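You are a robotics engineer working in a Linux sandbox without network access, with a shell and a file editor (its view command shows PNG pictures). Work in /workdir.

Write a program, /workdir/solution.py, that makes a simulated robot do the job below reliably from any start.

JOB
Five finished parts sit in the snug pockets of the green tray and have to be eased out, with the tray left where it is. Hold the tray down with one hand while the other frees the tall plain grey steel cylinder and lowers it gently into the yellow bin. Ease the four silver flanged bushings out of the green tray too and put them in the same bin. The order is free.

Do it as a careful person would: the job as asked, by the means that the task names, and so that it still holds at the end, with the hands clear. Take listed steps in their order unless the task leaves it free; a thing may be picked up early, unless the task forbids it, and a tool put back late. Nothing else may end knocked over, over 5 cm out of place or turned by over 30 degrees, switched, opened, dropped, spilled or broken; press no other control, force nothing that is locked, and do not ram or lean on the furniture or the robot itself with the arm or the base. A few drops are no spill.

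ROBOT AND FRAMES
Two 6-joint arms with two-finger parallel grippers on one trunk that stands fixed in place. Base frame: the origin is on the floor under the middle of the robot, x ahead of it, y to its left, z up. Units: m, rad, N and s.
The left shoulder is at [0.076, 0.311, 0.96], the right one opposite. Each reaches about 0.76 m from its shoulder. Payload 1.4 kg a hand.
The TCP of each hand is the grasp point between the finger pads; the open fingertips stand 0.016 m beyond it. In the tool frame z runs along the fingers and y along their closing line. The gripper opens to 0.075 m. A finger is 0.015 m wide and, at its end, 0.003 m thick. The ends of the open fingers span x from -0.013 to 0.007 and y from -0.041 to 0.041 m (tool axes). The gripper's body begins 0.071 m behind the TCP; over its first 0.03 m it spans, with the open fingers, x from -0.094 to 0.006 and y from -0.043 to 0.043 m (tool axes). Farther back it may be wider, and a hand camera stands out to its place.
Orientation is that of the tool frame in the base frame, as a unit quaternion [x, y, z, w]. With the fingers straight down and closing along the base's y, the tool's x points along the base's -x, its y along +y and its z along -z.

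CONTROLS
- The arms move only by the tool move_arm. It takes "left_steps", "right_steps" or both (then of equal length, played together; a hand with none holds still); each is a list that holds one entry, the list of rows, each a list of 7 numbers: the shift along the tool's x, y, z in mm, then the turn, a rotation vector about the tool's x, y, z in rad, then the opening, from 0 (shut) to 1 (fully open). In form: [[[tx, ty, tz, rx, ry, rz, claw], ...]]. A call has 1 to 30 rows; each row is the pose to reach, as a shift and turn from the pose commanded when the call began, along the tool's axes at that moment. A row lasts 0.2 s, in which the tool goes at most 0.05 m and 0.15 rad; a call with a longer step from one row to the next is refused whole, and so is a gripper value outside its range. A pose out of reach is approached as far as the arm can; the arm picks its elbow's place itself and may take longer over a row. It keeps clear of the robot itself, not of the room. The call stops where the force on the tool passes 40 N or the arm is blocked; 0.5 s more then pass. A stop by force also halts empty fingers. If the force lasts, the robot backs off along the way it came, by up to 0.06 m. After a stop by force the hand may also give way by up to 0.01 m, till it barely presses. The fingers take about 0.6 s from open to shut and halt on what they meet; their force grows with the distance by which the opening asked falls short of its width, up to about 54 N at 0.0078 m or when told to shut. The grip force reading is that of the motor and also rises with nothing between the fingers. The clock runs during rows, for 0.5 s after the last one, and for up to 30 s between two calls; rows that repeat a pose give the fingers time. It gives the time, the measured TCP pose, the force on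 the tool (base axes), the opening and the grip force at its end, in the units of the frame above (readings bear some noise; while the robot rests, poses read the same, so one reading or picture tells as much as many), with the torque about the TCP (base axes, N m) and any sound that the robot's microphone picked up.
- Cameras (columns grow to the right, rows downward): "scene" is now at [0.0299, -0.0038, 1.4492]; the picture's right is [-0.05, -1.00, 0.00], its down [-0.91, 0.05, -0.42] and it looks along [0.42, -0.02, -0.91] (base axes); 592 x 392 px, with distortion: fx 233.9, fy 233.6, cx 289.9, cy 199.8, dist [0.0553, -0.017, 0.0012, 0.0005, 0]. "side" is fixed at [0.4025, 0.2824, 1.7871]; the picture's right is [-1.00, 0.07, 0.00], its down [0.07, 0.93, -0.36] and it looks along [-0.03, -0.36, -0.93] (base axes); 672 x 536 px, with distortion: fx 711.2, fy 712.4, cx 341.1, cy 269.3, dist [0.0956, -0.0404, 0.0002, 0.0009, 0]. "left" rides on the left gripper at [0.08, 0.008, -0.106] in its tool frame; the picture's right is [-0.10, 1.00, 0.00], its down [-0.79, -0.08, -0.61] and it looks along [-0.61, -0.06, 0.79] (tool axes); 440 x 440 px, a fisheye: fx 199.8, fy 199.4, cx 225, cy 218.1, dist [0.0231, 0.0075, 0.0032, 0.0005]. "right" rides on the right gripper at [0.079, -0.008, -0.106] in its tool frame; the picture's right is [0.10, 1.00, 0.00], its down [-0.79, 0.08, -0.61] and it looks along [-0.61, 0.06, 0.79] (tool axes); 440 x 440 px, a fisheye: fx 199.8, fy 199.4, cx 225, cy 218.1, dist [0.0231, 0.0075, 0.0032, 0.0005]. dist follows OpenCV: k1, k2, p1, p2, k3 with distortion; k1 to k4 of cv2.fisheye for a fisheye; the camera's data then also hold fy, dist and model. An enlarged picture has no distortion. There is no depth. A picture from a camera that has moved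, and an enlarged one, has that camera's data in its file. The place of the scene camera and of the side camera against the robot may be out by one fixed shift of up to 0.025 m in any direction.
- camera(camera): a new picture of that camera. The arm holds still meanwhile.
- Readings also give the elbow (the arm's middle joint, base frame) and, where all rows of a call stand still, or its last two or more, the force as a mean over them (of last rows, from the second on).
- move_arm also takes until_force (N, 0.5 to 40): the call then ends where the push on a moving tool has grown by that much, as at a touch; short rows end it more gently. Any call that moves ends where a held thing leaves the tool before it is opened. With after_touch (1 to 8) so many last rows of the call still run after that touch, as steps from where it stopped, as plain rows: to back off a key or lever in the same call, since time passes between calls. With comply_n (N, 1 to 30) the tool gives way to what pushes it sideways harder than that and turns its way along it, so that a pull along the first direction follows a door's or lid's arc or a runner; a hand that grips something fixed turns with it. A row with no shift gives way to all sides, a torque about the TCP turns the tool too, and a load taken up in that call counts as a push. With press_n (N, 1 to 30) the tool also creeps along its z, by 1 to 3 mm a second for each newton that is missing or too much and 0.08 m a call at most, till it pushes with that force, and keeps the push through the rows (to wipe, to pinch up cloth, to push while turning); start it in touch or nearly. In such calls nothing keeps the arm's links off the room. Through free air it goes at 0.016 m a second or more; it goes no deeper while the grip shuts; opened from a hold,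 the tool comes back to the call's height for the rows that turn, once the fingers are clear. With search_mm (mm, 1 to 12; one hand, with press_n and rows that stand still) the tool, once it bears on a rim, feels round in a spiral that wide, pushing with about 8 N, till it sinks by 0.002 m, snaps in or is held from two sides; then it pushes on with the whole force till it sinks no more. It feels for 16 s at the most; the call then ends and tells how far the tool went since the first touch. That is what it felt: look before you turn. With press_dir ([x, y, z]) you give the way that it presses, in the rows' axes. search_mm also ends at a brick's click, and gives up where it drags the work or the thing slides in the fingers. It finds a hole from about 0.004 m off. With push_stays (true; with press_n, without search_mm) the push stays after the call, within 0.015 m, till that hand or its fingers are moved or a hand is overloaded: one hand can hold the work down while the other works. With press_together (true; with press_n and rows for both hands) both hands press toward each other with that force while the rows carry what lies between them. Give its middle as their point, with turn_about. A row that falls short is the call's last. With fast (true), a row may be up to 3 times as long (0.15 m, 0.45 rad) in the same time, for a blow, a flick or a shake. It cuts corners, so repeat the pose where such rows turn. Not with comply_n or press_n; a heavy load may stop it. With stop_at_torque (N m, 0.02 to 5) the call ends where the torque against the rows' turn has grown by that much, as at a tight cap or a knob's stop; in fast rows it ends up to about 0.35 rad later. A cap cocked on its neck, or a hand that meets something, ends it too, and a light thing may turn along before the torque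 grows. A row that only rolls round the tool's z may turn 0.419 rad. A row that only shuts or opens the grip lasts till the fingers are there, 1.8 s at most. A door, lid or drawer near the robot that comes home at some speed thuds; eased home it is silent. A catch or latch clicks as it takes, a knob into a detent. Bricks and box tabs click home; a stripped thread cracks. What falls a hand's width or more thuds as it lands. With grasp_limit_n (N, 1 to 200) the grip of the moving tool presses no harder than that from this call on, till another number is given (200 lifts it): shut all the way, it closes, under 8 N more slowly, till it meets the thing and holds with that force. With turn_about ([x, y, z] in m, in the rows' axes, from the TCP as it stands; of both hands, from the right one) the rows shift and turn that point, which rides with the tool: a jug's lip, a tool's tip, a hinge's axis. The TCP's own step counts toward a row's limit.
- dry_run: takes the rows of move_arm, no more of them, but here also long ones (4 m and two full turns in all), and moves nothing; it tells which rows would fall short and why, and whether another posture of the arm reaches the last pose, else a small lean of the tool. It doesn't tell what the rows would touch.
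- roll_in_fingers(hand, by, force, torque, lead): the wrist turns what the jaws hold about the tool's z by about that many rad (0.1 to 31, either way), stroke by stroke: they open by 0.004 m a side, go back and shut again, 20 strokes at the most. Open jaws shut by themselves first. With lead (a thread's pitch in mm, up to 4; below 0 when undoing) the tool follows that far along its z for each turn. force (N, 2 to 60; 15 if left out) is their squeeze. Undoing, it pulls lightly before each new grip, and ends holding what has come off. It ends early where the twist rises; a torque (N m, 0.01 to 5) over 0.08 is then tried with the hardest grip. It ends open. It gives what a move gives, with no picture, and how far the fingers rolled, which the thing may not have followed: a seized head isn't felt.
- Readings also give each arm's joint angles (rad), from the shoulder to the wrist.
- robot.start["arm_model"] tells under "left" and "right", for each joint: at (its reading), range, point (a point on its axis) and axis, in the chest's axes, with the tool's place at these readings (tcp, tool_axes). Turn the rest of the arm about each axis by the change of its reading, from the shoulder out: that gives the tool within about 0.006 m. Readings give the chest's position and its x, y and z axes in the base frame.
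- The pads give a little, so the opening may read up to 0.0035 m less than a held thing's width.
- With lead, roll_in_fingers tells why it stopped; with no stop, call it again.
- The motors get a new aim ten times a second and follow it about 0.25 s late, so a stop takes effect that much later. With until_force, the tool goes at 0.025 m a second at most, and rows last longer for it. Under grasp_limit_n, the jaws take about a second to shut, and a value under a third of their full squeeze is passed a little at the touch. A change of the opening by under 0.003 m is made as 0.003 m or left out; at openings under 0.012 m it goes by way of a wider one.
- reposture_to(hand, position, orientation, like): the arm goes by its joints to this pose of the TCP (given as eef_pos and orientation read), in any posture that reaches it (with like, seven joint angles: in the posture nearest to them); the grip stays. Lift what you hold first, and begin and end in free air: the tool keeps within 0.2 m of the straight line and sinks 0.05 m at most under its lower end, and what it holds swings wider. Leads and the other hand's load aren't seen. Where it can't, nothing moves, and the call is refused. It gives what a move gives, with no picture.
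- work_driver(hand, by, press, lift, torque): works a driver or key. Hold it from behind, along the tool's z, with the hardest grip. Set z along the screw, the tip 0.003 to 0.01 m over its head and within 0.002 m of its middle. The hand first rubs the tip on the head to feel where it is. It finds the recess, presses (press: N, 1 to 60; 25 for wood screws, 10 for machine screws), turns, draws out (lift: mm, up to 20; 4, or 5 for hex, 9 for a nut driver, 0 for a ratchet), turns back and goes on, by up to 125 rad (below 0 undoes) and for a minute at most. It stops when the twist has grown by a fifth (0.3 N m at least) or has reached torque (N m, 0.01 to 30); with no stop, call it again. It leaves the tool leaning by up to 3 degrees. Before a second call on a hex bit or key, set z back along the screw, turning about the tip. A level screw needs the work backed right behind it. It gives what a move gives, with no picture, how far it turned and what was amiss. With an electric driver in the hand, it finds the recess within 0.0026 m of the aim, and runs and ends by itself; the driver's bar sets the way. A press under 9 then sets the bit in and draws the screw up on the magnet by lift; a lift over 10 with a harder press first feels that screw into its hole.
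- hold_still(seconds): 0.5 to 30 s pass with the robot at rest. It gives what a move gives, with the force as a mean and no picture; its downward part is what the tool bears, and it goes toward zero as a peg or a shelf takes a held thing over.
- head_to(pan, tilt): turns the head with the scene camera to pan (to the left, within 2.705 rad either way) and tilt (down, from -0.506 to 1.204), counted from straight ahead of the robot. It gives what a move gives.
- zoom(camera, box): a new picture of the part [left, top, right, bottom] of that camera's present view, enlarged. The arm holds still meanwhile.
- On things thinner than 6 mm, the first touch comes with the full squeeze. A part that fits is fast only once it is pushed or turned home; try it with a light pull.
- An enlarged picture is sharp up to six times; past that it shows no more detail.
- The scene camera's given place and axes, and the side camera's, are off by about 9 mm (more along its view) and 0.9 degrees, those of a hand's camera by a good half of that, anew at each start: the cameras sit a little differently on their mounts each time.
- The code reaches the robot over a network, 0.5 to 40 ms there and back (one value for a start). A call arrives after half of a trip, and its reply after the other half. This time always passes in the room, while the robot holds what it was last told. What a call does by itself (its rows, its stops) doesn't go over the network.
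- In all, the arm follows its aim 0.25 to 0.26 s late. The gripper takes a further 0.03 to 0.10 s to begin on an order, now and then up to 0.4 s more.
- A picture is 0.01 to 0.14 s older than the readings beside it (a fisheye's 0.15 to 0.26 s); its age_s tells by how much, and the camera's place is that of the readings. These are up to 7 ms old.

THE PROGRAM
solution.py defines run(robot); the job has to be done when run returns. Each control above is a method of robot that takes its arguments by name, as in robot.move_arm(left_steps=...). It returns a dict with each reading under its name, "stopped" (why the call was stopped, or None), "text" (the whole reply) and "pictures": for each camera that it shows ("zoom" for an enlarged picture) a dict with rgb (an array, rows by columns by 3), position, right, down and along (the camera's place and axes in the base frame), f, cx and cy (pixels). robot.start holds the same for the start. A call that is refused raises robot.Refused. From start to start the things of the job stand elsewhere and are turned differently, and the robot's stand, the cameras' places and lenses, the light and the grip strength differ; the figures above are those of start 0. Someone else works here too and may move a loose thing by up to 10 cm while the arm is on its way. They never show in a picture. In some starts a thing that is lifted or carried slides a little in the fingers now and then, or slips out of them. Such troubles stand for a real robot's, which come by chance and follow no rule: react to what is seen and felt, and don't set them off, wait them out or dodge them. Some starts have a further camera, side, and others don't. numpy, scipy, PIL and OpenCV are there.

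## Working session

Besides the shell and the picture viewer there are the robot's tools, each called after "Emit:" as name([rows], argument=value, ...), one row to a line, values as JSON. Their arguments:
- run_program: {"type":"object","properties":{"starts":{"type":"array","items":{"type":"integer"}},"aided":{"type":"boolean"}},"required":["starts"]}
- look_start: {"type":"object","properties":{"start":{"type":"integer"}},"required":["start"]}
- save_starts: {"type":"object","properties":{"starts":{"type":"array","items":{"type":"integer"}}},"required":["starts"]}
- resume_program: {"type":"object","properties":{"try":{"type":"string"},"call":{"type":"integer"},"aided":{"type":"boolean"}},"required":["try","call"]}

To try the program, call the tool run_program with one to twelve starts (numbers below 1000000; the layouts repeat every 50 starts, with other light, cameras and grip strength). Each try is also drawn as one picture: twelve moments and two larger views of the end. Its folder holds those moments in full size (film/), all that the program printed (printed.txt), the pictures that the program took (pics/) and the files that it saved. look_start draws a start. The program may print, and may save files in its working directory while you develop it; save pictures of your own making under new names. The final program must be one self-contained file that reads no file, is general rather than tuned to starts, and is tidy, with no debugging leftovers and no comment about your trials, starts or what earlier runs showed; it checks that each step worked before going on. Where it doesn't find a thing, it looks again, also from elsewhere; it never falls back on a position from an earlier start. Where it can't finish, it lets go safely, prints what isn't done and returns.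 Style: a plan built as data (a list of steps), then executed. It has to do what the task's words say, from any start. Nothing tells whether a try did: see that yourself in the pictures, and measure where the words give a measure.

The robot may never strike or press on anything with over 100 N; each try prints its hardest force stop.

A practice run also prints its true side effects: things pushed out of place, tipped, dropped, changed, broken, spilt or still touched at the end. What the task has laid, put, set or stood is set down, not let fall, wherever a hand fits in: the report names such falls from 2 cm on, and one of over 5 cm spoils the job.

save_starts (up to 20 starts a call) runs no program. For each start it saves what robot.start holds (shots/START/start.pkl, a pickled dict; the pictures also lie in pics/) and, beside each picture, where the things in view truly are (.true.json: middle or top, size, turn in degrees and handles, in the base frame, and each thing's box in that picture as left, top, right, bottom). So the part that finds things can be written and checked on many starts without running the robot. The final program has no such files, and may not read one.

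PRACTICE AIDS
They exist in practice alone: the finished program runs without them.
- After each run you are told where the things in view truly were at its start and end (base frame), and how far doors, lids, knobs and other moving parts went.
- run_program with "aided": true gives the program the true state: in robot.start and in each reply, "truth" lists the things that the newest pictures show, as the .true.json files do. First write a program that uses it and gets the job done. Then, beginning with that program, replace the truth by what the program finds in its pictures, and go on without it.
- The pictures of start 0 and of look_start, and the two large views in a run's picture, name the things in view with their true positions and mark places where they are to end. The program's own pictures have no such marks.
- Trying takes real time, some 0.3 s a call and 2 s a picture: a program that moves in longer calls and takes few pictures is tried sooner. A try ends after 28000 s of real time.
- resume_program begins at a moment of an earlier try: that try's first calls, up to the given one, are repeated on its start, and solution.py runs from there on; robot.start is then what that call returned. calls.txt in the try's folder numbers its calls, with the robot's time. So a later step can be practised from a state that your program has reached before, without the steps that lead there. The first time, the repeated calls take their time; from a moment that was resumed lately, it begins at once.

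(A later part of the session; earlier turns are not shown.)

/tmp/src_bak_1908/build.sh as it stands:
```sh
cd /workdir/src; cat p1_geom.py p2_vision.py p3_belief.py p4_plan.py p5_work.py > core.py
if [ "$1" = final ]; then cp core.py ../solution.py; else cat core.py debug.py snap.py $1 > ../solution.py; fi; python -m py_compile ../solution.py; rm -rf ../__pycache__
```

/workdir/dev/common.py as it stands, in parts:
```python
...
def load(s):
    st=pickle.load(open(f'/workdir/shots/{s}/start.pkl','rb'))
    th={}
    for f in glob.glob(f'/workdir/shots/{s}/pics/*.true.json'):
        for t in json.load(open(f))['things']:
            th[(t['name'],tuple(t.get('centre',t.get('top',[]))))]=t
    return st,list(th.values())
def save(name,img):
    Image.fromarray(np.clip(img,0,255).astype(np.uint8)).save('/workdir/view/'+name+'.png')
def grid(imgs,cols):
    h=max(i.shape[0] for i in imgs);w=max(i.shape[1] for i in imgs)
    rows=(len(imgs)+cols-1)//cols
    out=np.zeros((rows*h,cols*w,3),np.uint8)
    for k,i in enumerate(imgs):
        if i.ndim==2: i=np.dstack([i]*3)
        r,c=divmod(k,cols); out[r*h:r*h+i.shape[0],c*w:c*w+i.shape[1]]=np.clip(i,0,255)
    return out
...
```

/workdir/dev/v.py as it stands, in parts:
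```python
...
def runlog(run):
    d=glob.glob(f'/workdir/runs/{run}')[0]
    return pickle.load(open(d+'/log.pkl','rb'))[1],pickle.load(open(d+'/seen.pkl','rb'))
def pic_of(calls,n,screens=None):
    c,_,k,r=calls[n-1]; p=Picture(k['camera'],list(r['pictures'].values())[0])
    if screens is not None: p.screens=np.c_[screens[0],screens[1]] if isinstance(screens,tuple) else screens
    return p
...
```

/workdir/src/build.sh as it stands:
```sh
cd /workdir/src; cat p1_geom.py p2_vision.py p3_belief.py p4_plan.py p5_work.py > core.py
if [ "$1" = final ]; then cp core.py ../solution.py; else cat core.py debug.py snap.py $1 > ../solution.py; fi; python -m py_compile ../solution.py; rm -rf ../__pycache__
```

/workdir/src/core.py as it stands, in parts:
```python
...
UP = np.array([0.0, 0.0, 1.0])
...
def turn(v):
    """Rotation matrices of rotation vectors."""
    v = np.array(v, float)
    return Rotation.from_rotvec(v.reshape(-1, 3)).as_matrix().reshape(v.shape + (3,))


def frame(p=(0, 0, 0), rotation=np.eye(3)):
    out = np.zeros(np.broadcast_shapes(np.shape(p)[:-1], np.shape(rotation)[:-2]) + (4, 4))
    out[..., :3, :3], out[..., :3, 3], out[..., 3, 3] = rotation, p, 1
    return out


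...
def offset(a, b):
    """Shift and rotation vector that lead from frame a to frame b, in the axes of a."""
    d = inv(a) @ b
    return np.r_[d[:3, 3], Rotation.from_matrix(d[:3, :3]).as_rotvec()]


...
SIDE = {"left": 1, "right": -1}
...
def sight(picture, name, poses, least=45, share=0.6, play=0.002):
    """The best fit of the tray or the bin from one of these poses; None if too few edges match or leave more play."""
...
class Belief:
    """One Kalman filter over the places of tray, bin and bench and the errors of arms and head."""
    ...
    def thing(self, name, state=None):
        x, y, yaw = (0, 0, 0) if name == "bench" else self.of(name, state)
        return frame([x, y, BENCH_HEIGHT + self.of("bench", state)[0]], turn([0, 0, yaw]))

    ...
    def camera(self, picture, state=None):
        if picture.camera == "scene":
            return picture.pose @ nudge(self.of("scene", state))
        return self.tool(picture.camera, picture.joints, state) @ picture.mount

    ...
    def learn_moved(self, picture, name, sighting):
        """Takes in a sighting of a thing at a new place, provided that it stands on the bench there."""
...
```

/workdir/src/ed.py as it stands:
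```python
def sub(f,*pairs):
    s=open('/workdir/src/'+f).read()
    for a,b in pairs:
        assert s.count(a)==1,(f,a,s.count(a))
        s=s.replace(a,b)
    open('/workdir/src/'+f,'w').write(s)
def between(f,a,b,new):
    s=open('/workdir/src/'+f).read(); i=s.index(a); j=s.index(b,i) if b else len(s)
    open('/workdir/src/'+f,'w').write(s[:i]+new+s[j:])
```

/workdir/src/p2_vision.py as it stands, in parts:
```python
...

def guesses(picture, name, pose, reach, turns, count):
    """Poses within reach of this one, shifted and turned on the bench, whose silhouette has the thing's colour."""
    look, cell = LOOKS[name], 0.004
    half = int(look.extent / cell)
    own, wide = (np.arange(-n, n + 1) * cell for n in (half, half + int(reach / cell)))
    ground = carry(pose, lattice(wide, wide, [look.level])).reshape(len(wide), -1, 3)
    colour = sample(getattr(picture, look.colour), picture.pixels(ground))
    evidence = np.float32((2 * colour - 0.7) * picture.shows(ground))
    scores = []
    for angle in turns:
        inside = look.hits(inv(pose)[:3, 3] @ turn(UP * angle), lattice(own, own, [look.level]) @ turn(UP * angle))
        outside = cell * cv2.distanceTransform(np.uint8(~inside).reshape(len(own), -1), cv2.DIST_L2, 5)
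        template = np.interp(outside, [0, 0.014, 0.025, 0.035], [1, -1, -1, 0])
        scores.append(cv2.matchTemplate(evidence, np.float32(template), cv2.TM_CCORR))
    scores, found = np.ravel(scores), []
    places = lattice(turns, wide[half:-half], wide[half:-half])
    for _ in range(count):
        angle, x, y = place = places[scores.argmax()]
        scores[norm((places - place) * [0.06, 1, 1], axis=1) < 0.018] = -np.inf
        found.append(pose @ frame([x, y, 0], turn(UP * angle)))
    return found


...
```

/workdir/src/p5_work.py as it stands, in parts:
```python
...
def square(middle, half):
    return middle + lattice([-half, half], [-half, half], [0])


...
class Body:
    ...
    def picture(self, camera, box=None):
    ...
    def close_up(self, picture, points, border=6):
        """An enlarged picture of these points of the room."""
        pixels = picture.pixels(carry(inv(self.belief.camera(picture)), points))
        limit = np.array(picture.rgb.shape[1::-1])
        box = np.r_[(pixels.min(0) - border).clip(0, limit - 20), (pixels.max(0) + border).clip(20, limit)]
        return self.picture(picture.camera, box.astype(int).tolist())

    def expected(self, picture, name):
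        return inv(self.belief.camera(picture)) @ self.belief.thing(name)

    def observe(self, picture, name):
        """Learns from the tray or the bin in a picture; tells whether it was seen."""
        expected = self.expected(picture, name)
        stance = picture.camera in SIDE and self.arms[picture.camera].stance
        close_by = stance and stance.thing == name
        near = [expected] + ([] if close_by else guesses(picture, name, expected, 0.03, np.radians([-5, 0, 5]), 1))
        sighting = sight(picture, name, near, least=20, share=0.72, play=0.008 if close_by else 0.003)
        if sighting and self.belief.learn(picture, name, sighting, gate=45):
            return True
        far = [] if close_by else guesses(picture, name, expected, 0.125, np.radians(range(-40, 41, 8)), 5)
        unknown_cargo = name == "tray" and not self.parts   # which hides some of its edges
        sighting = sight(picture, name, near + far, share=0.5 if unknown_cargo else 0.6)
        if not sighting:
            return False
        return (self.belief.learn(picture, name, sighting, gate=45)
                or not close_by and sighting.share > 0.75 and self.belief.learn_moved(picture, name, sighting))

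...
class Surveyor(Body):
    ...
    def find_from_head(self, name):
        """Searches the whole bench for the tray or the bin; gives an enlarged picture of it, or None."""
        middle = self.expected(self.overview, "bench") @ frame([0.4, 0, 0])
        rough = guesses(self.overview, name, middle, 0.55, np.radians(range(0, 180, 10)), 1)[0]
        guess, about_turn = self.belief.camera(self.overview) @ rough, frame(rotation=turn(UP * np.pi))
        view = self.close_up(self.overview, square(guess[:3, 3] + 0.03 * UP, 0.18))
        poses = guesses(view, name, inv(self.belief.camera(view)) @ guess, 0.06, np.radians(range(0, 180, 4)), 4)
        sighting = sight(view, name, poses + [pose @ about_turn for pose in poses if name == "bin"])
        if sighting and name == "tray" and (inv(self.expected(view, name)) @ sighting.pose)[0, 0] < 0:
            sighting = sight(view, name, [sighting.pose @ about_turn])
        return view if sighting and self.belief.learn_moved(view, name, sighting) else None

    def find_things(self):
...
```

```bash
cd /workdir/dev; head -50 ../runs/038_start324/dbg.txt | cut -c1-200; head -45 ../runs/038_start324/calls.txt | cut -c1-130; ls ../runs/038_start324/pics | head -60; tail -45 /tmp/bash_jobs.1000/c4d13f9d33c1/stdout | tail -14
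```

```text
 12    learn scene bin True 142 0.92 news [-23.5 -18.4   1.5] left [-10.2  -2.9   7.3] thing [-20.6  -3.8   0.4]
 18    learn scene bin True 148 0.93 news [-11.3   3.1   6.4] left [-7.1  0.6  5.7] thing [-1.5  4.5 -0. ]
 22    learn scene bin True 147 0.94 news [ -2.9 -13.4  -0.4] left [-1.3 -3.1  1.1] thing [-8.4 -7.4  0.1]
 26    learn scene bin True 145 0.93 news [-2.6  3.7  1. ] left [-1.1  0.7  0.8] thing [ 0.9  3.4 -0. ]
 26 SETBACK the tray and the bin are not both in sight
 27  travel left t 23.3 err [0.8 0.2 0.7] gap 0.0749
 28  travel right t 26.2 err [-0.5 -0.1  0.6] gap 0.0749
 32    learn scene bin True 144 0.94 news [-13.4   0.7   9.1] left [-7.1  0.3  5.1] thing [-4.7  4.3 -0.3]
 37    learn scene tray True 159 0.80 news [  6.2  21.2 -18.1] left [ 2.5  5.1 -4.5] thing [16.  -4.2  1. ]
 38    learn scene bin True 150 0.94 news [-10.8   3.2   8.1] left [-8.4  2.4  7.4] thing [-1.   2.5 -0.1]
 40  travel left t 42.1 err [ 1.3 -1.3  0.4] gap 0.0749
 42    learn left tray True 118 0.60 news [-0.4 18.   2. ] left [ 0.2  1.1 -0.9] thing [22.2 -3.4  0.7]
 43  travel left t 47.0 err [-0.8  0.7 -0.4] gap 0.0749
 44    learn left bin True 168 0.88 news [ 7.7  5.1 -6.7] left [ 1.2  1.  -1.7] thing [ 4.2 -1.2 -0. ]
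 46  travel left t 56.0 err [0.3 1.2 0.4] gap 0.0749
 48  travel right t 64.7 err [-0.1 -1.2 -0. ] gap 0.0749
 50    learn right tray True 125 0.87 news [ 1.6 -9.4  1.6] left [ 0.5 -1.1  0.6] thing [-2.9 -1.2 -0.1]
 51  travel right t 69.7 err [-0.1 -0.1 -1.6] gap 0.0749
 52    learn right bin True 121 0.98 news [ 0.7 -3.6  2.3] left [0.  0.3 0.1] thing [-2.  -1.1 -0.3]
 53  travel right t 73.4 err [0.4 1.5 0.2] gap 0.0749
 54    learn scene tray True 113 0.66 news [ 1.3  6.4 -5.9] left [ 0.3  5.3 -4.7] thing [ 0.1 -0.1  0. ]
 54    learn scene bin True 151 0.95 news [-5.3  3.2  4.1] left [-4.7  2.9  3.8] thing [-0.1  0.  -0. ]
 55    learn scene tray True 114 0.66 news [ 4.2  5.7 -5.6] left [ 3.6  5.  -4.9] thing [ 0.  -0.1  0. ]
 55    learn scene bin True 152 0.96 news [-6.8  1.7  5.4] left [-6.3  1.6  5.1] thing [-0. -0. -0.]
 55 ROUTE steel cylinder tray | left tray [75.8 25.2  4. ] tilt 25 side 0 cost 2.2 | right tray [-75.8  25.2   4. ] tilt -10 side 0 cost 0.6 | right bin [ 0. 79.  4.] tilt -10 side 0 cost 1.6 8.3s
 58  travel left t 90.8 err [-0.4 -0.1 -0.3] gap 0.0
 59    learn scene tray True 95 0.64 news [ 3.5  4.5 -3.9] left [ 3.1  4.1 -3.5] thing [ 0.  -0.1  0. ]
 59    learn scene bin True 150 0.94 news [-6.8  1.3  5.6] left [-6.4  1.2  5.4] thing [-0. -0. -0.]
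 60    learn left tray True 112 0.86 news [ 1.7 -5.5  3.7] left [ 0.2 -0.2 -0.3] thing [ 0.5 -0.9 -0.3]
 61   slide left z 80.2 err [0.4 1.1 1. ] defl [-5.  3. -0. -2.  7. -5.] F [2.2, -0.8, -0.3] gap 0.0
 62   slide left z 40.2 err [-2.   0.6  0.2] defl [ 0.  4. -4. -5.  2.  4.] F [-2.9, 2.0, 0.3] gap 0.0
 63    learn left tray True 86 0.89 news [ 2.  -1.5 -0.8] left [ 0.1 -0.3 -0.3] thing [-0.1 -0.7  0. ]
 64   slide left z 40.2 err [0.8 0.1 0.3] defl [-2. -1.  2. -1.  1.  1.] F [0.5, 0.3, -1.0] gap 0.0
 65   slide left z 20.2 err [-0.3  0.8  0.8] defl [-1.  3. -2. -3.  0. -1.] F [-4.4, 1.7, 1.9] gap 0.0
 70  travel right t 109.0 err [-0.3 -0.3  0.1] gap 0.0601
 71    learn scene tray True 76 0.62 news [ 4.9  1.1 -1.3] left [ 4.9  0.9 -1.3] thing [ 0.2  0.2 -0. ]
 71    learn scene bin True 62 0.98 news [-3.2  0.   2.2] left [-3.  -0.2  2.1] thing [-0.1  0.   0. ]
 72    learn right tray True 126 0.94 news [-3.5 -1.  -2.3] left [-0.   0.3 -0.3] thing [-0.1 -0.1  0. ]
 73   slide right z 113.5 err [ 0.  -0.7  0.8] defl [ 0. -0.  4. -6.  4.  1.] F [-2.2, -0.4, -0.3] gap 0.0601
 74   slide right z 86.5 err [-0.1 -0.7 -0.6] defl [ 1. -2.  2. -3. -0.  0.] F [-0.6, -0.6, -0.4] gap 0.0601
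 75    learn right tray True 127 0.96 news [ 0.6 -0.1  0.2] left [0.2 0.2 0. ] thing [-0.  -0.1  0.1]
 76   slide right z 48.5 err [-0.7 -0.1  1. ] defl [-1.  3. -3. -2.  1. -2.] F [-0.4, -0.3, -0.1] gap 0.0601
 78   slide right z 113.5 err [-1.2  0.  -2.2] defl [ -0. -43. -21.  22.  48.   2.] F [7.3, 1.6, -7.6] gap 0.0446
 79    learn scene tray True 78 0.66 news [ 7.4  5.1 -1.4] left [ 6.8  4.6 -1.2] thing [ 0.2 -0.1  0.1]
 79    learn scene bin True 62 0.98 news [-3.4  0.2  2.5] left [-3.2  0.1  2.4] thing [-0.  0.  0.]
 81  travel right t 137.0 err [-0.3 -0.7 -0. ] gap 0.0443
 82    learn scene tray True 92 0.64 news [-1.1  6.6 -4.2] left [-1.4  6.3 -4. ] thing [ 0. -0.  0.]
 82    learn scene bin True 123 0.92 news [-4.   3.2  1.6] left [-3.7  3.2  1.6] thing [-0. -0. -0.]
 83    learn right bin True 102 0.99 news [ 3.9 -3.6 -1.4] left [ 0.3  0.2 -0.1] thing [-0.  -0.4  0. ]
 84   slide right z 193.5 err [-1.   1.1 -0.5] defl [ -0. -26. -22.  31. -53.  -2.] F [0.6, -0.6, -6.5] gap 0.0443
1 2.2 s move_arm
2 2.2 s zoom
3 3.4 s reposture_to
4 3.5 s zoom
5 5.6 s move_arm
6 5.6 s zoom
7 7.0 s reposture_to
8 7.0 s zoom
9 8.2 s head_to
10 8.2 s camera
11 8.3 s zoom
12 8.9 s zoom
13 10.6 s reposture_to
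14 11.7 s reposture_to
15 13.0 s head_to
16 13.0 s camera
17 13.2 s zoom
18 14.0 s zoom
19 16.2 s head_to
20 16.2 s camera
21 16.4 s zoom
22 17.1 s zoom
23 18.9 s head_to
24 18.9 s camera
25 19.2 s zoom
26 19.8 s zoom
27 23.3 s move_arm
28 26.2 s move_arm
29 27.4 s head_to
30 27.4 s camera
31 27.6 s zoom
32 28.3 s zoom
33 30.0 s reposture_to
34 31.1 s reposture_to
35 32.4 s head_to
36 32.5 s camera
37 32.6 s zoom
38 33.3 s zoom
39 38.2 s move_arm
40 42.1 s move_arm
41 42.1 s zoom
42 42.6 s camera
43 47.0 s move_arm
44 47.0 s camera
45 51.7 s move_arm
000_left.json
000_left.png
000_right.json
000_right.png
000_scene.json
000_scene.png
000_side.json
000_side.png
002_zoom.json
002_zoom.png
004_zoom.json
004_zoom.png
007_zoom.json
007_zoom.png
009_zoom.json
009_zoom.png
011_scene.json
011_scene.png
012_zoom.json
012_zoom.png
013_zoom.json
013_zoom.png
017_scene.json
017_scene.png
018_zoom.json
018_zoom.png
019_zoom.json
019_zoom.png
021_scene.json
021_scene.png
022_zoom.json
022_zoom.png
023_zoom.json
023_zoom.png
025_scene.json
025_scene.png
026_zoom.json
026_zoom.png
027_zoom.json
027_zoom.png
032_scene.json
032_scene.png
033_zoom.json
033_zoom.png
034_zoom.json
034_zoom.png
039_scene.json
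039_scene.png
040_zoom.json
040_zoom.png
041_zoom.json
041_zoom.png
045_zoom.json
045_zoom.png
046_left.json
046_left.png
049_left.json
049_left.png
056_zoom.json
056_zoom.png
27 [ 407. -222.] [-81. -14.] C:h25R55/0(2) | h25R55/10(4) | h25R55/12(2) | h35L30R20/10(1) | h35L48/7(5)
28 [ 433. -186.] [30. 60.] C:h35R0/0(2) | =R20/10(2) | =R48/12(3) | =R40/14(3) | h52R40/14(2)
29 [ 342. -144.] [-64. -20.] C:h25R0/0(1) | =R48/12(2) | h15L30/10(2) | =L40/14(2) | =L20/10(2)
30 [ 455. -225.] [ -5. -61.] C:h25R40/0(3) | =R55/10(3) | h25R48/21(2) | h35L40/21(4) | =L40/13(2)
31 [ 506. -182.] [35. 92.] C:h25R10/0(2) | =R20/10(2) | =R48/7(2) | h52R30/10(2) | =R40/14(2)
32 [ 407. -316.] [-50.  48.] C:h25R-9/0(1) | h35R20/10(1) | =R48/12(3) | =R48/13(3) | h52R30/10(2)
33 [ 493. -173.] [ 55. -41.] C:h15R20/0(4) | =R40/23(3) | h52R30/14(3) | =R40/10(2) | =R48/7(4)
34 [421.  74.] [-66.   8.] C:h15R55/0(3) | h52L20/0(1) | =L0/10(2) | =L20/10(2) | =L10/10(2)
35 [ 478. -434.] [ 32. -68.] C:h25R0/0(2) | h35R30/10(2) | =R48/12(2) | =R48/10(2) | h52R40/14(2)
36 [ 479. -396.] [ 25. -89.] C:h25R-9/0(1) | h35R20/10(1) | =R48/13(2) | =R40/10(2) | h52R30/10(2)
37 [ 482. -482.] [ 32. -65.] C:h25R0/0(2) | h35R30/10(2) | =R48/12(3) | =R48/21(3) | h52R40/14(2)
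38 [ 515. -320.] [ 30. -57.] C:h25R55/0(2) | h15R55/10(3) | h25R55/12(2) | h35L30R20/10(1) | h35L30R20/10(1)
39 [ 333. -158.] [-54.  58.] C:h25R-9/0(1) | =R48/0(2) | h25L40/10(2) | =L40/10(2) | =L20/14(2)
40 [354. -52.] [-44.  80.] C:h25R30/0(3) | =R55/0(4) | h25L0/10(3) | =L10/10(3) | =L20/10(1)
```

```bash
cd /workdir/dev; grep -n "NOT SEEN left bin\|ROUTE\|PUT\|does not" ../runs/038_start330/dbg.txt | cut -c1-220; python v.py 038_start330 "cam=='left' and name=='bin' and call>150" 4
```

```text
17: 28 ROUTE steel cylinder tray | left tray [-75.8 -25.2   4. ] tilt 25 side 0 cost 2.2 | right tray [ 75.8 -25.2   4. ] tilt 40 side 0 cost 1.7 | right bin [ 0.  62.7  4. ] tilt 40 side 0 cost 3.9 7.3s
55: 71 PUT steel cylinder right bin [ 0.  62.7  4. ] tilt 40 lean 0 cost 3.9 margin 7.1 believed [-0.4 61.2 34. ]
58: 72 ROUTE flanged bushing tray | left tray [-75.8 -25.2   4. ] tilt 25 side 0 cost 0.7 | right tray [25.2 25.2  4. ] tilt 55 side 0 cost 3.6 | right bin [-41.  -67.7   4. ] tilt 55 side 20 cost 3.5 12.2s
91:106 PUT flanged bushing right bin [-41.  -67.7   4. ] tilt 55 lean 25 cost 3.5 margin 8.5 believed [-45.2 -61.8  17. ]
94:107 ROUTE flanged bushing tray | right tray [ 75.8 -25.2   4. ] tilt 35 side 25 cost 3.2 | left tray [-25.2 -25.2   4. ] tilt 20 side 0 cost 1.8 | left bin [ 20.5 -84.    4. ] tilt 20 side -10 cost 3.3 10.5s
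135:156 PUT flanged bushing left bin [ 20.5 -84.    4. ] tilt 20 lean 10 cost 3.4 margin 0.3 believed [ 20.6 -84.4  17. ]
138:157 ROUTE flanged bushing tray | right tray [ 75.8 -25.2   4. ] tilt 35 side 25 cost 3.0 | left tray [-25.2  25.2   4. ] tilt 40 side 0 cost 2.4 | left bin [-20.5  -2.5   4. ] tilt 40 side 10 cost 2.6 6.1s
166:190    NOT SEEN left bin
167:190 SETBACK the left hand does not see the bin
173:194    NOT SEEN left bin
174:194 SETBACK the left hand does not see the bin
194:213 PUT flanged bushing left bin [  0.  -18.8   4. ] tilt 40 lean 0 cost 4.3 margin 8.3 believed [  1.  -16.3  17. ]
197:214 ROUTE flanged bushing tray | right tray [ 75.8 -25.2   4. ] tilt 35 side 0 cost 2.6 | left tray [-75.8  25.2   4. ] tilt 20 side 0 cost 1.6 | left bin [ 41.  -35.1   4. ] tilt 20 side -20 cost 5.9 3.1s
239:262 PUT flanged bushing left bin [ 41.  -35.1   4. ] tilt 20 lean 23 cost 5.9 margin 1.3 believed [ 42.6 -34.5  17. ]
```

```bash
cd /workdir/dev; cp ../view/a.png ../view/b.png; cat > /tmp/g.py <<'EOF'
from common import *
d='/workdir/runs/038_start324/pics/'
ims=[cv2.imread(d+f)[...,::-1].copy() for f in ['017_scene.png','012_zoom.png','018_zoom.png','022_zoom.png','026_zoom.png','040_zoom.png']]
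save('a',grid(ims,3))
EOF
PYTHONPATH=. python /tmp/g.py
```

```text
Traceback (most recent call last):
  File "/tmp/g.py", line 1, in <module>
    from common import *
  File "/workdir/dev/common.py", line 1, in <module>
    import pickle, json, glob, os, numpy as np, cv2
ModuleNotFoundError: No module named 'cv2'
```

View /workdir/view/a.png

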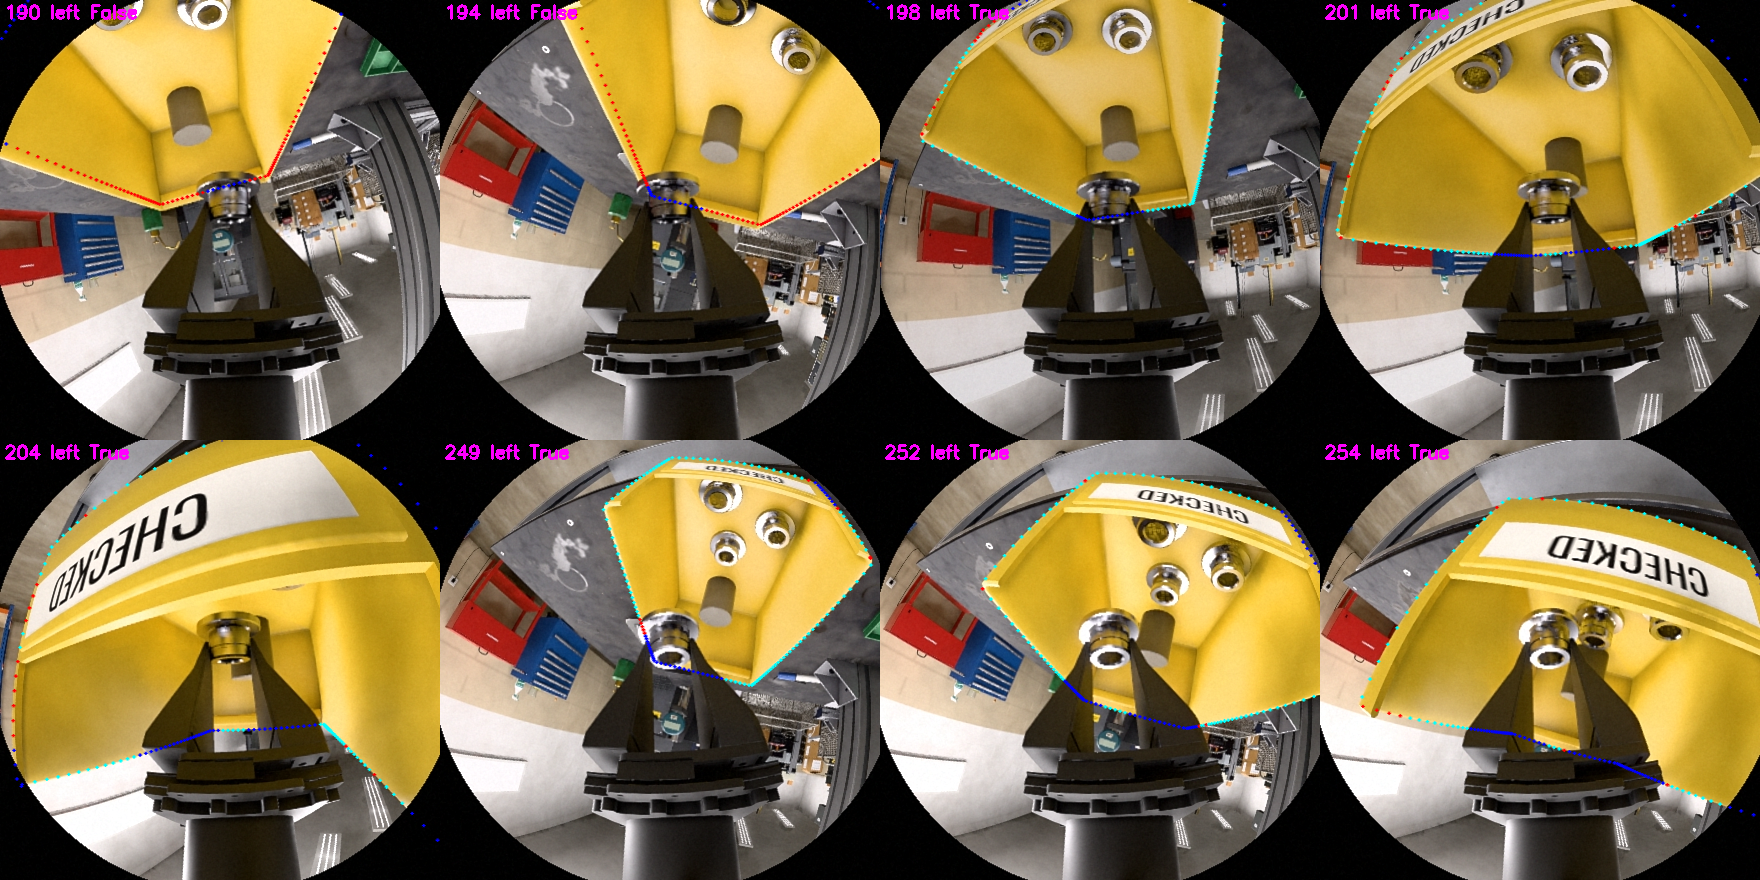

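View /workdir/view/b.png

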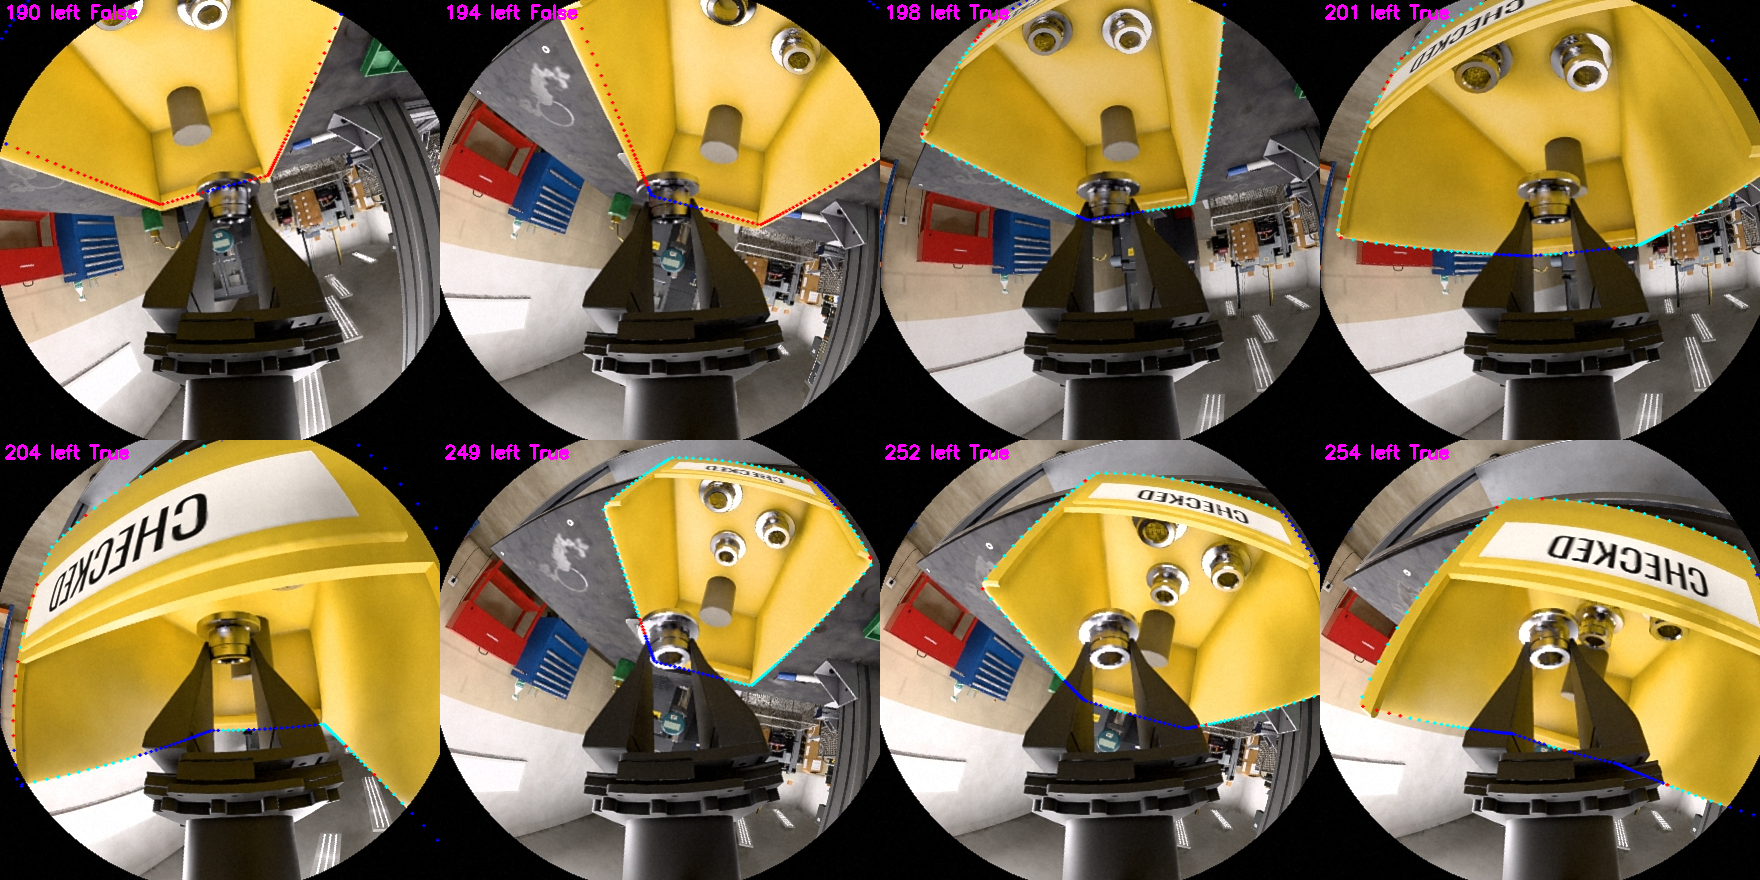

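```bash
cd /workdir/dev; cp /tmp/g.py g1.py; python g1.py; cat > g2.py <<'EOF'
from v import *
calls,seen=runlog('038_start330')
for e in seen:
    if e['call'] in (190,194,198,201) :
        p=pic_of(calls,e['call'],e['screens'])
        s=sight(p,'bin',[e['before']],least=1,share=0,play=1)
        print(e['call'],s.matched,s.share,1000*np.linalg.eigvalsh(inv(s.cover)[:2,:2])[0]**-.5, offset(e['before'],s.pose)*1000, np.sqrt(np.diag(s.cover))*1000)
EOF
python g2.py; sed -n 160,180p ../runs/038_start330/dbg.txt | cut -c1-200
```

```text
190 71 0.9466666666666667 4.22214412851361 [ 3.6  4.3  7.  10.7 -8.   8.4] [ 0.8  4.8  0.6  4.5 19.2  5.1]
194 58 0.8656716417910447 3.709506895934616 [  4.4   4.4   6.5  13.3 -17.1   6.6] [ 2.5  6.7  0.9  6.1 54.9  6.4]
198 87 0.925531914893617 0.6507136547472692 [  5.4   3.1   6.7  11.4 -11.9   4.9] [ 1.1  0.8  0.5  5.4 13.5  4.4]
201 88 0.9361702127659575 0.8252123157300104 [ 2.   0.4 -0.   1.  13.7  3. ] [ 2.   0.6  0.5  4.4 11.3 13.2]
181    learn scene bin True 47 0.70 news [12.4  2.1  5.1] left [12.3  2.1  5.1] thing [0. 0. 0.]
184   slide right z 78.6 err [-0.7 -1.2 -6. ] defl [  1. -13.   7.  -4.  -2.   3.] F [-7.5, -5.4, -0.3] gap 0.0
186  travel right t 398.6 err [0.1 1.3 0.5] gap 0.0
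188  travel left t 406.8 err [-0.2 -0.   0.2] gap 0.027
189    NOT SEEN scene tray
189    learn scene bin True 79 0.99 news [ 3.5  5.6 -2. ] left [ 3.5  5.7 -1.9] thing [0. 0. 0.]
190    NOT SEEN left bin
190 SETBACK the left hand does not see the bin
191    NOT SEEN scene tray
191    learn scene bin True 80 1.00 news [ 3.5  5.5 -2.1] left [ 3.4  5.6 -2. ] thing [0. 0. 0.]
192  travel left t 416.4 err [-1.8  2.4 -6.8] gap 0.027
193    NOT SEEN scene tray
193    learn scene bin True 94 0.97 news [-0.2  3.4 -0.7] left [-0.3  3.4 -0.6] thing [0. 0. 0.]
194    NOT SEEN left bin
194 SETBACK the left hand does not see the bin
195    NOT SEEN scene tray
195    learn scene bin True 95 0.97 news [-0.3  3.2 -0.7] left [-0.4  3.2 -0.6] thing [0. 0. 0.]
196  travel left t 425.6 err [-0.4  0.4 -4.4] gap 0.027
197    NOT SEEN scene tray
197    learn scene bin True 102 0.96 news [-0.2  4.2  0. ] left [-0.3  4.2  0.1] thing [0. 0. 0.]
198    learn left bin True 87 0.93 news [-3.6 -1.2 -6.3] left [-0.3 -0.  -0.1] thing [-0.   0.  -0.1]
```

View /workdir/view/a.png

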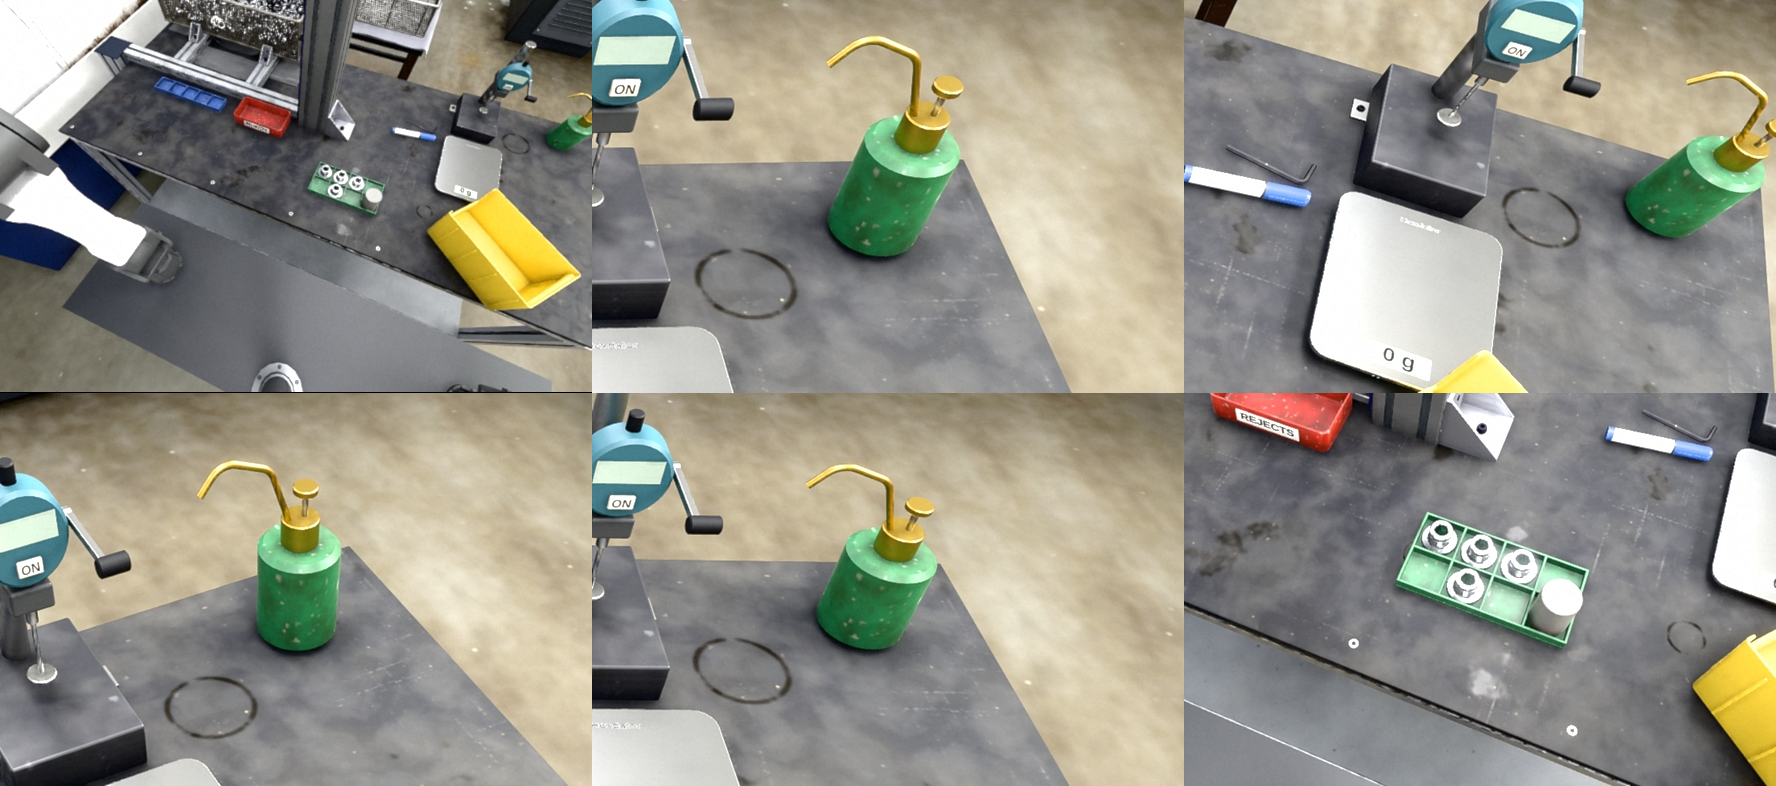

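```bash
cd /workdir/src; cat > e.py <<'EOF'
from ed import *
sub('p2_vision.py',
("def guesses(picture, name, pose, reach, turns, count):","def guesses(picture, name, pose, reach, turns, count, apart=0.018):"),
("axis=1) < 0.018] = -np.inf","axis=1) < apart] = -np.inf"))
sub('p5_work.py',
('''        rough = guesses(self.overview, name, middle, 0.55, np.radians(range(0, 180, 10)), 1)[0]
        guess, about_turn = self.belief.camera(self.overview) @ rough, frame(rotation=turn(UP * np.pi))
        view = self.close_up(self.overview, square(guess[:3, 3] + 0.03 * UP, 0.18))
        poses = guesses(view, name, inv(self.belief.camera(view)) @ guess, 0.06, np.radians(range(0, 180, 4)), 4)
        sighting = sight(view, name, poses + [pose @ about_turn for pose in poses if name == "bin"])
        if sighting and name == "tray" and (inv(self.expected(view, name)) @ sighting.pose)[0, 0] < 0:
            sighting = sight(view, name, [sighting.pose @ about_turn])
        return view if sighting and self.belief.learn_moved(view, name, sighting) else None
''','''        about_turn = frame(rotation=turn(UP * np.pi))
        for rough in guesses(self.overview, name, middle, 0.55, np.radians(range(0, 180, 10)), 4, apart=0.22):
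            guess = self.belief.camera(self.overview) @ rough
            view = self.close_up(self.overview, square(guess[:3, 3] + 0.03 * UP, 0.18))
            poses = guesses(view, name, inv(self.belief.camera(view)) @ guess, 0.06, np.radians(range(0, 180, 4)), 4)
            sighting = sight(view, name, poses + [pose @ about_turn for pose in poses if name == "bin"])
            if sighting and name == "tray" and (inv(self.expected(view, name)) @ sighting.pose)[0, 0] < 0:
                sighting = sight(view, name, [sighting.pose @ about_turn])
            if sighting and self.belief.learn_moved(view, name, sighting):
                return view
        return None
'''),
('''"""Searches the whole bench for the tray or the bin; gives an enlarged picture of it, or None."""''',
 '''"""Examines all that has the colour of the tray or the bin; gives an enlarged picture of that, or None."""'''),
('''        sighting = sight(picture, name, near, least=20, share=0.72, play=0.008 if close_by else 0.003)
''','''        play = 0.008 if close_by else 0.005 if picture.camera in SIDE else 0.003
        sighting = sight(picture, name, near, least=20, share=0.72, play=play)
'''))
EOF
python e.py; rm e.py; bash build.sh; awk 'length>120' p?_*.py; cd ../dev; cat > g3.py <<'EOF'
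from v import *
import re
for d in sorted(glob.glob('/workdir/runs/03[3-8]_*')):
    try: calls=pickle.load(open(d+'/log.pkl','rb'))[1]; sn=pickle.load(open(d+'/snaps.pkl','rb'))
    except Exception as e: continue
    B=Belief(); B.state=sn[-1]['state']; true=B.thing('tray')[:2,3]
    n=next(i for i,c in enumerate(calls) if c[0]=='camera' and c[2]['camera']=='scene')+1
    p=pic_of(calls,n); B=Belief(); mid=inv(B.camera(p))@B.thing('bench')@frame([.4,0,0])
    g=[(B.camera(p)@x)[:2,3] for x in guesses(p,'tray',mid,.55,np.radians(range(0,180,10)),4,apart=.22)]
    print(d[-3:],[int(norm(x-true)*1000) for x in g],[tuple((x*100).astype(int).tolist()) for x in g[1:]],flush=True)
EOF
python g3.py
```

```text
213 [15, 894, 913, 738] [(94, -54), (-5, -46), (-5, -22)]
215 [6, 740, 793, 632] [(94, -54), (-11, -42), (-9, -7)]
217 [14, 692, 732, 634] [(94, -54), (-12, -34), (-11, 0)]
218 [12, 836, 733, 684] [(94, -54), (-11, 54), (-14, -1)]
220 [13, 785, 657, 534] [(94, -54), (-4, -31), (-3, -6)]
222 [38, 872, 731, 629] [(-7, -47), (-6, -25), (-5, -1)]
224 [6, 718, 622, 786] [(93, -54), (-14, -2), (-11, 52)]
227 [41, 878, 730, 617] [(-4, -44), (-4, -21), (-3, 2)]
228 [16, 805, 804, 645] [(93, -54), (-9, -51), (-9, -27)]
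229 [18, 847, 747, 581] [(94, -53), (-7, -46), (-6, -22)]
230 [25, 849, 882, 665] [(94, -54), (-9, -44), (-8, -9)]
231 [13, 809, 781, 648] [(94, -54), (-13, -45), (-13, -23)]
232 [28, 765, 633, 549] [(-7, -48), (-7, -26), (-6, -2)]
235 [38, 776, 668, 613] [(-11, -43), (-10, -21), (-9, 1)]
236 [25, 748, 689, 589] [(93, -54), (-13, -32), (-11, -8)]
237 [31, 705, 558, 577] [(-5, -38), (-3, -1), (-2, 21)]
239 [14, 809, 777, 578] [(92, -54), (-8, -41), (-7, -7)]
240 [28, 884, 778, 654] [(94, -54), (-14, -27), (-14, -3)]
241 [42, 844, 687, 589] [(-8, -49), (-7, -25), (-7, -1)]
243 [22, 790, 621, 610] [(-6, -40), (-4, -4), (-3, 20)]
245 [18, 856, 794, 589] [(94, -53), (-10, -39), (-9, -4)]
246 [27, 829, 716, 650] [(-9, -44), (-9, -22), (-7, 0)]
247 [20, 746, 635, 594] [(-9, -45), (-8, -22), (-7, 1)]
248 [4, 787, 786, 615] [(94, -54), (-7, -38), (-6, -3)]
107 [27, 770, 799, 677] [(94, -54), (-12, -43), (-12, -21)]
114 [15, 788, 865, 710] [(94, -54), (-7, -49), (-7, -24)]
213 [17, 896, 798, 642] [(94, -53), (-6, -31), (-4, -6)]
227 [41, 832, 631, 581] [(-4, -37), (-3, -2), (-1, 21)]
239 [14, 808, 835, 682] [(92, -54), (-9, -50), (-8, -28)]
247 [26, 721, 592, 607] [(-9, -40), (-7, -6), (-6, 17)]
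249 [19, 898, 751, 645] [(-8, -49), (-7, -26), (-6, -2)]
300 [16, 774, 679, 559] [(94, -54), (-6, -31), (-5, -6)]
301 [814, 42, 720, 592] [(44, 10), (-11, -40), (-10, -18)]
302 [16, 781, 683, 517] [(94, -54), (-5, -35), (-3, 0)]
303 [32, 815, 668, 723] [(-10, 54), (-13, 0), (-14, -22)]
304 [29, 818, 636, 612] [(-7, -34), (-6, 2), (-4, 26)]
305 [33, 810, 746, 563] [(94, -51), (-8, -37), (-7, -3)]
306 [27, 728, 805, 668] [(94, -54), (-9, -36), (-8, -3)]
307 [24, 773, 609, 594] [(-11, -40), (-10, -5), (-9, 18)]
308 [6, 760, 585, 557] [(-9, -40), (-7, -6), (-6, 18)]
309 [15, 806, 690, 823] [(-13, -36), (-12, -1), (-9, 53)]
310 [13, 857, 840, 695] [(94, -54), (-6, -30), (-5, -5)]
311 [7, 776, 803, 653] [(92, -54), (-9, -49), (-8, -26)]
312 [4, 838, 524, 374] [(-7, -38), (-5, -1), (-4, 22)]
313 [37, 860, 840, 688] [(94, -50), (-14, -26), (-10, 53)]
314 [8, 790, 628, 607] [(-9, -36), (-8, -2), (-7, 20)]
315 [17, 743, 765, 654] [(94, -54), (-14, -32), (-13, 1)]
316 [18, 834, 813, 697] [(94, -49), (-14, -24), (-13, -1)]
317 [17, 696, 778, 658] [(94, -54), (-14, -39), (-13, -5)]
318 [18, 789, 905, 765] [(94, -49), (-12, -46), (-12, -24)]
319 [23, 786, 643, 640] [(-7, -40), (-6, -5), (-4, 18)]
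320 [11, 785, 755, 560] [(94, -54), (-7, -44), (-5, -8)]
321 [23, 807, 865, 679] [(94, -54), (-13, -42), (-12, -7)]
360 [13, 892, 691, 625] [(-6, -37), (-5, -3), (-4, 19)]
313 [38, 862, 834, 689] [(94, -50), (-14, -26), (-10, 54)]
316 [17, 835, 718, 704] [(94, -49), (-14, -6), (-10, 54)]
318 [9, 797, 902, 761] [(94, -49), (-12, -46), (-12, -24)]
322 [43, 871, 710, 774] [(-14, -39), (-12, -6), (-9, 54)]
323 [21, 852, 899, 735] [(94, -52), (-7, -48), (-6, -24)]
324 [727, 33, 704, 558] [(48, 4), (-8, -41), (-7, -6)]
325 [26, 813, 719, 588] [(94, -54), (-11, -41), (-10, -18)]
326 [51, 789, 787, 652] [(94, -54), (-7, -40), (-6, -18)]
327 [43, 944, 789, 674] [(-9, -48), (-9, -24), (-7, 0)]
328 [16, 816, 721, 568] [(94, -54), (-13, -35), (-12, 0)]
329 [53, 848, 710, 524] [(94, -53), (-11, -37), (-10, -2)]
330 [15, 849, 838, 694] [(94, -54), (-6, -41), (-6, -19)]
```

```bash
cd /workdir/src; sed -i 's/np.radians(range(0, 180, 10)), 4, apart=0.22)/np.radians(range(0, 180, 10)), 3, apart=0.22)/' p5_work.py; grep -n "apart=0.22" p5_work.py; bash build.sh
```

```text
243:        for rough in guesses(self.overview, name, middle, 0.55, np.radians(range(0, 180, 10)), 3, apart=0.22):
```

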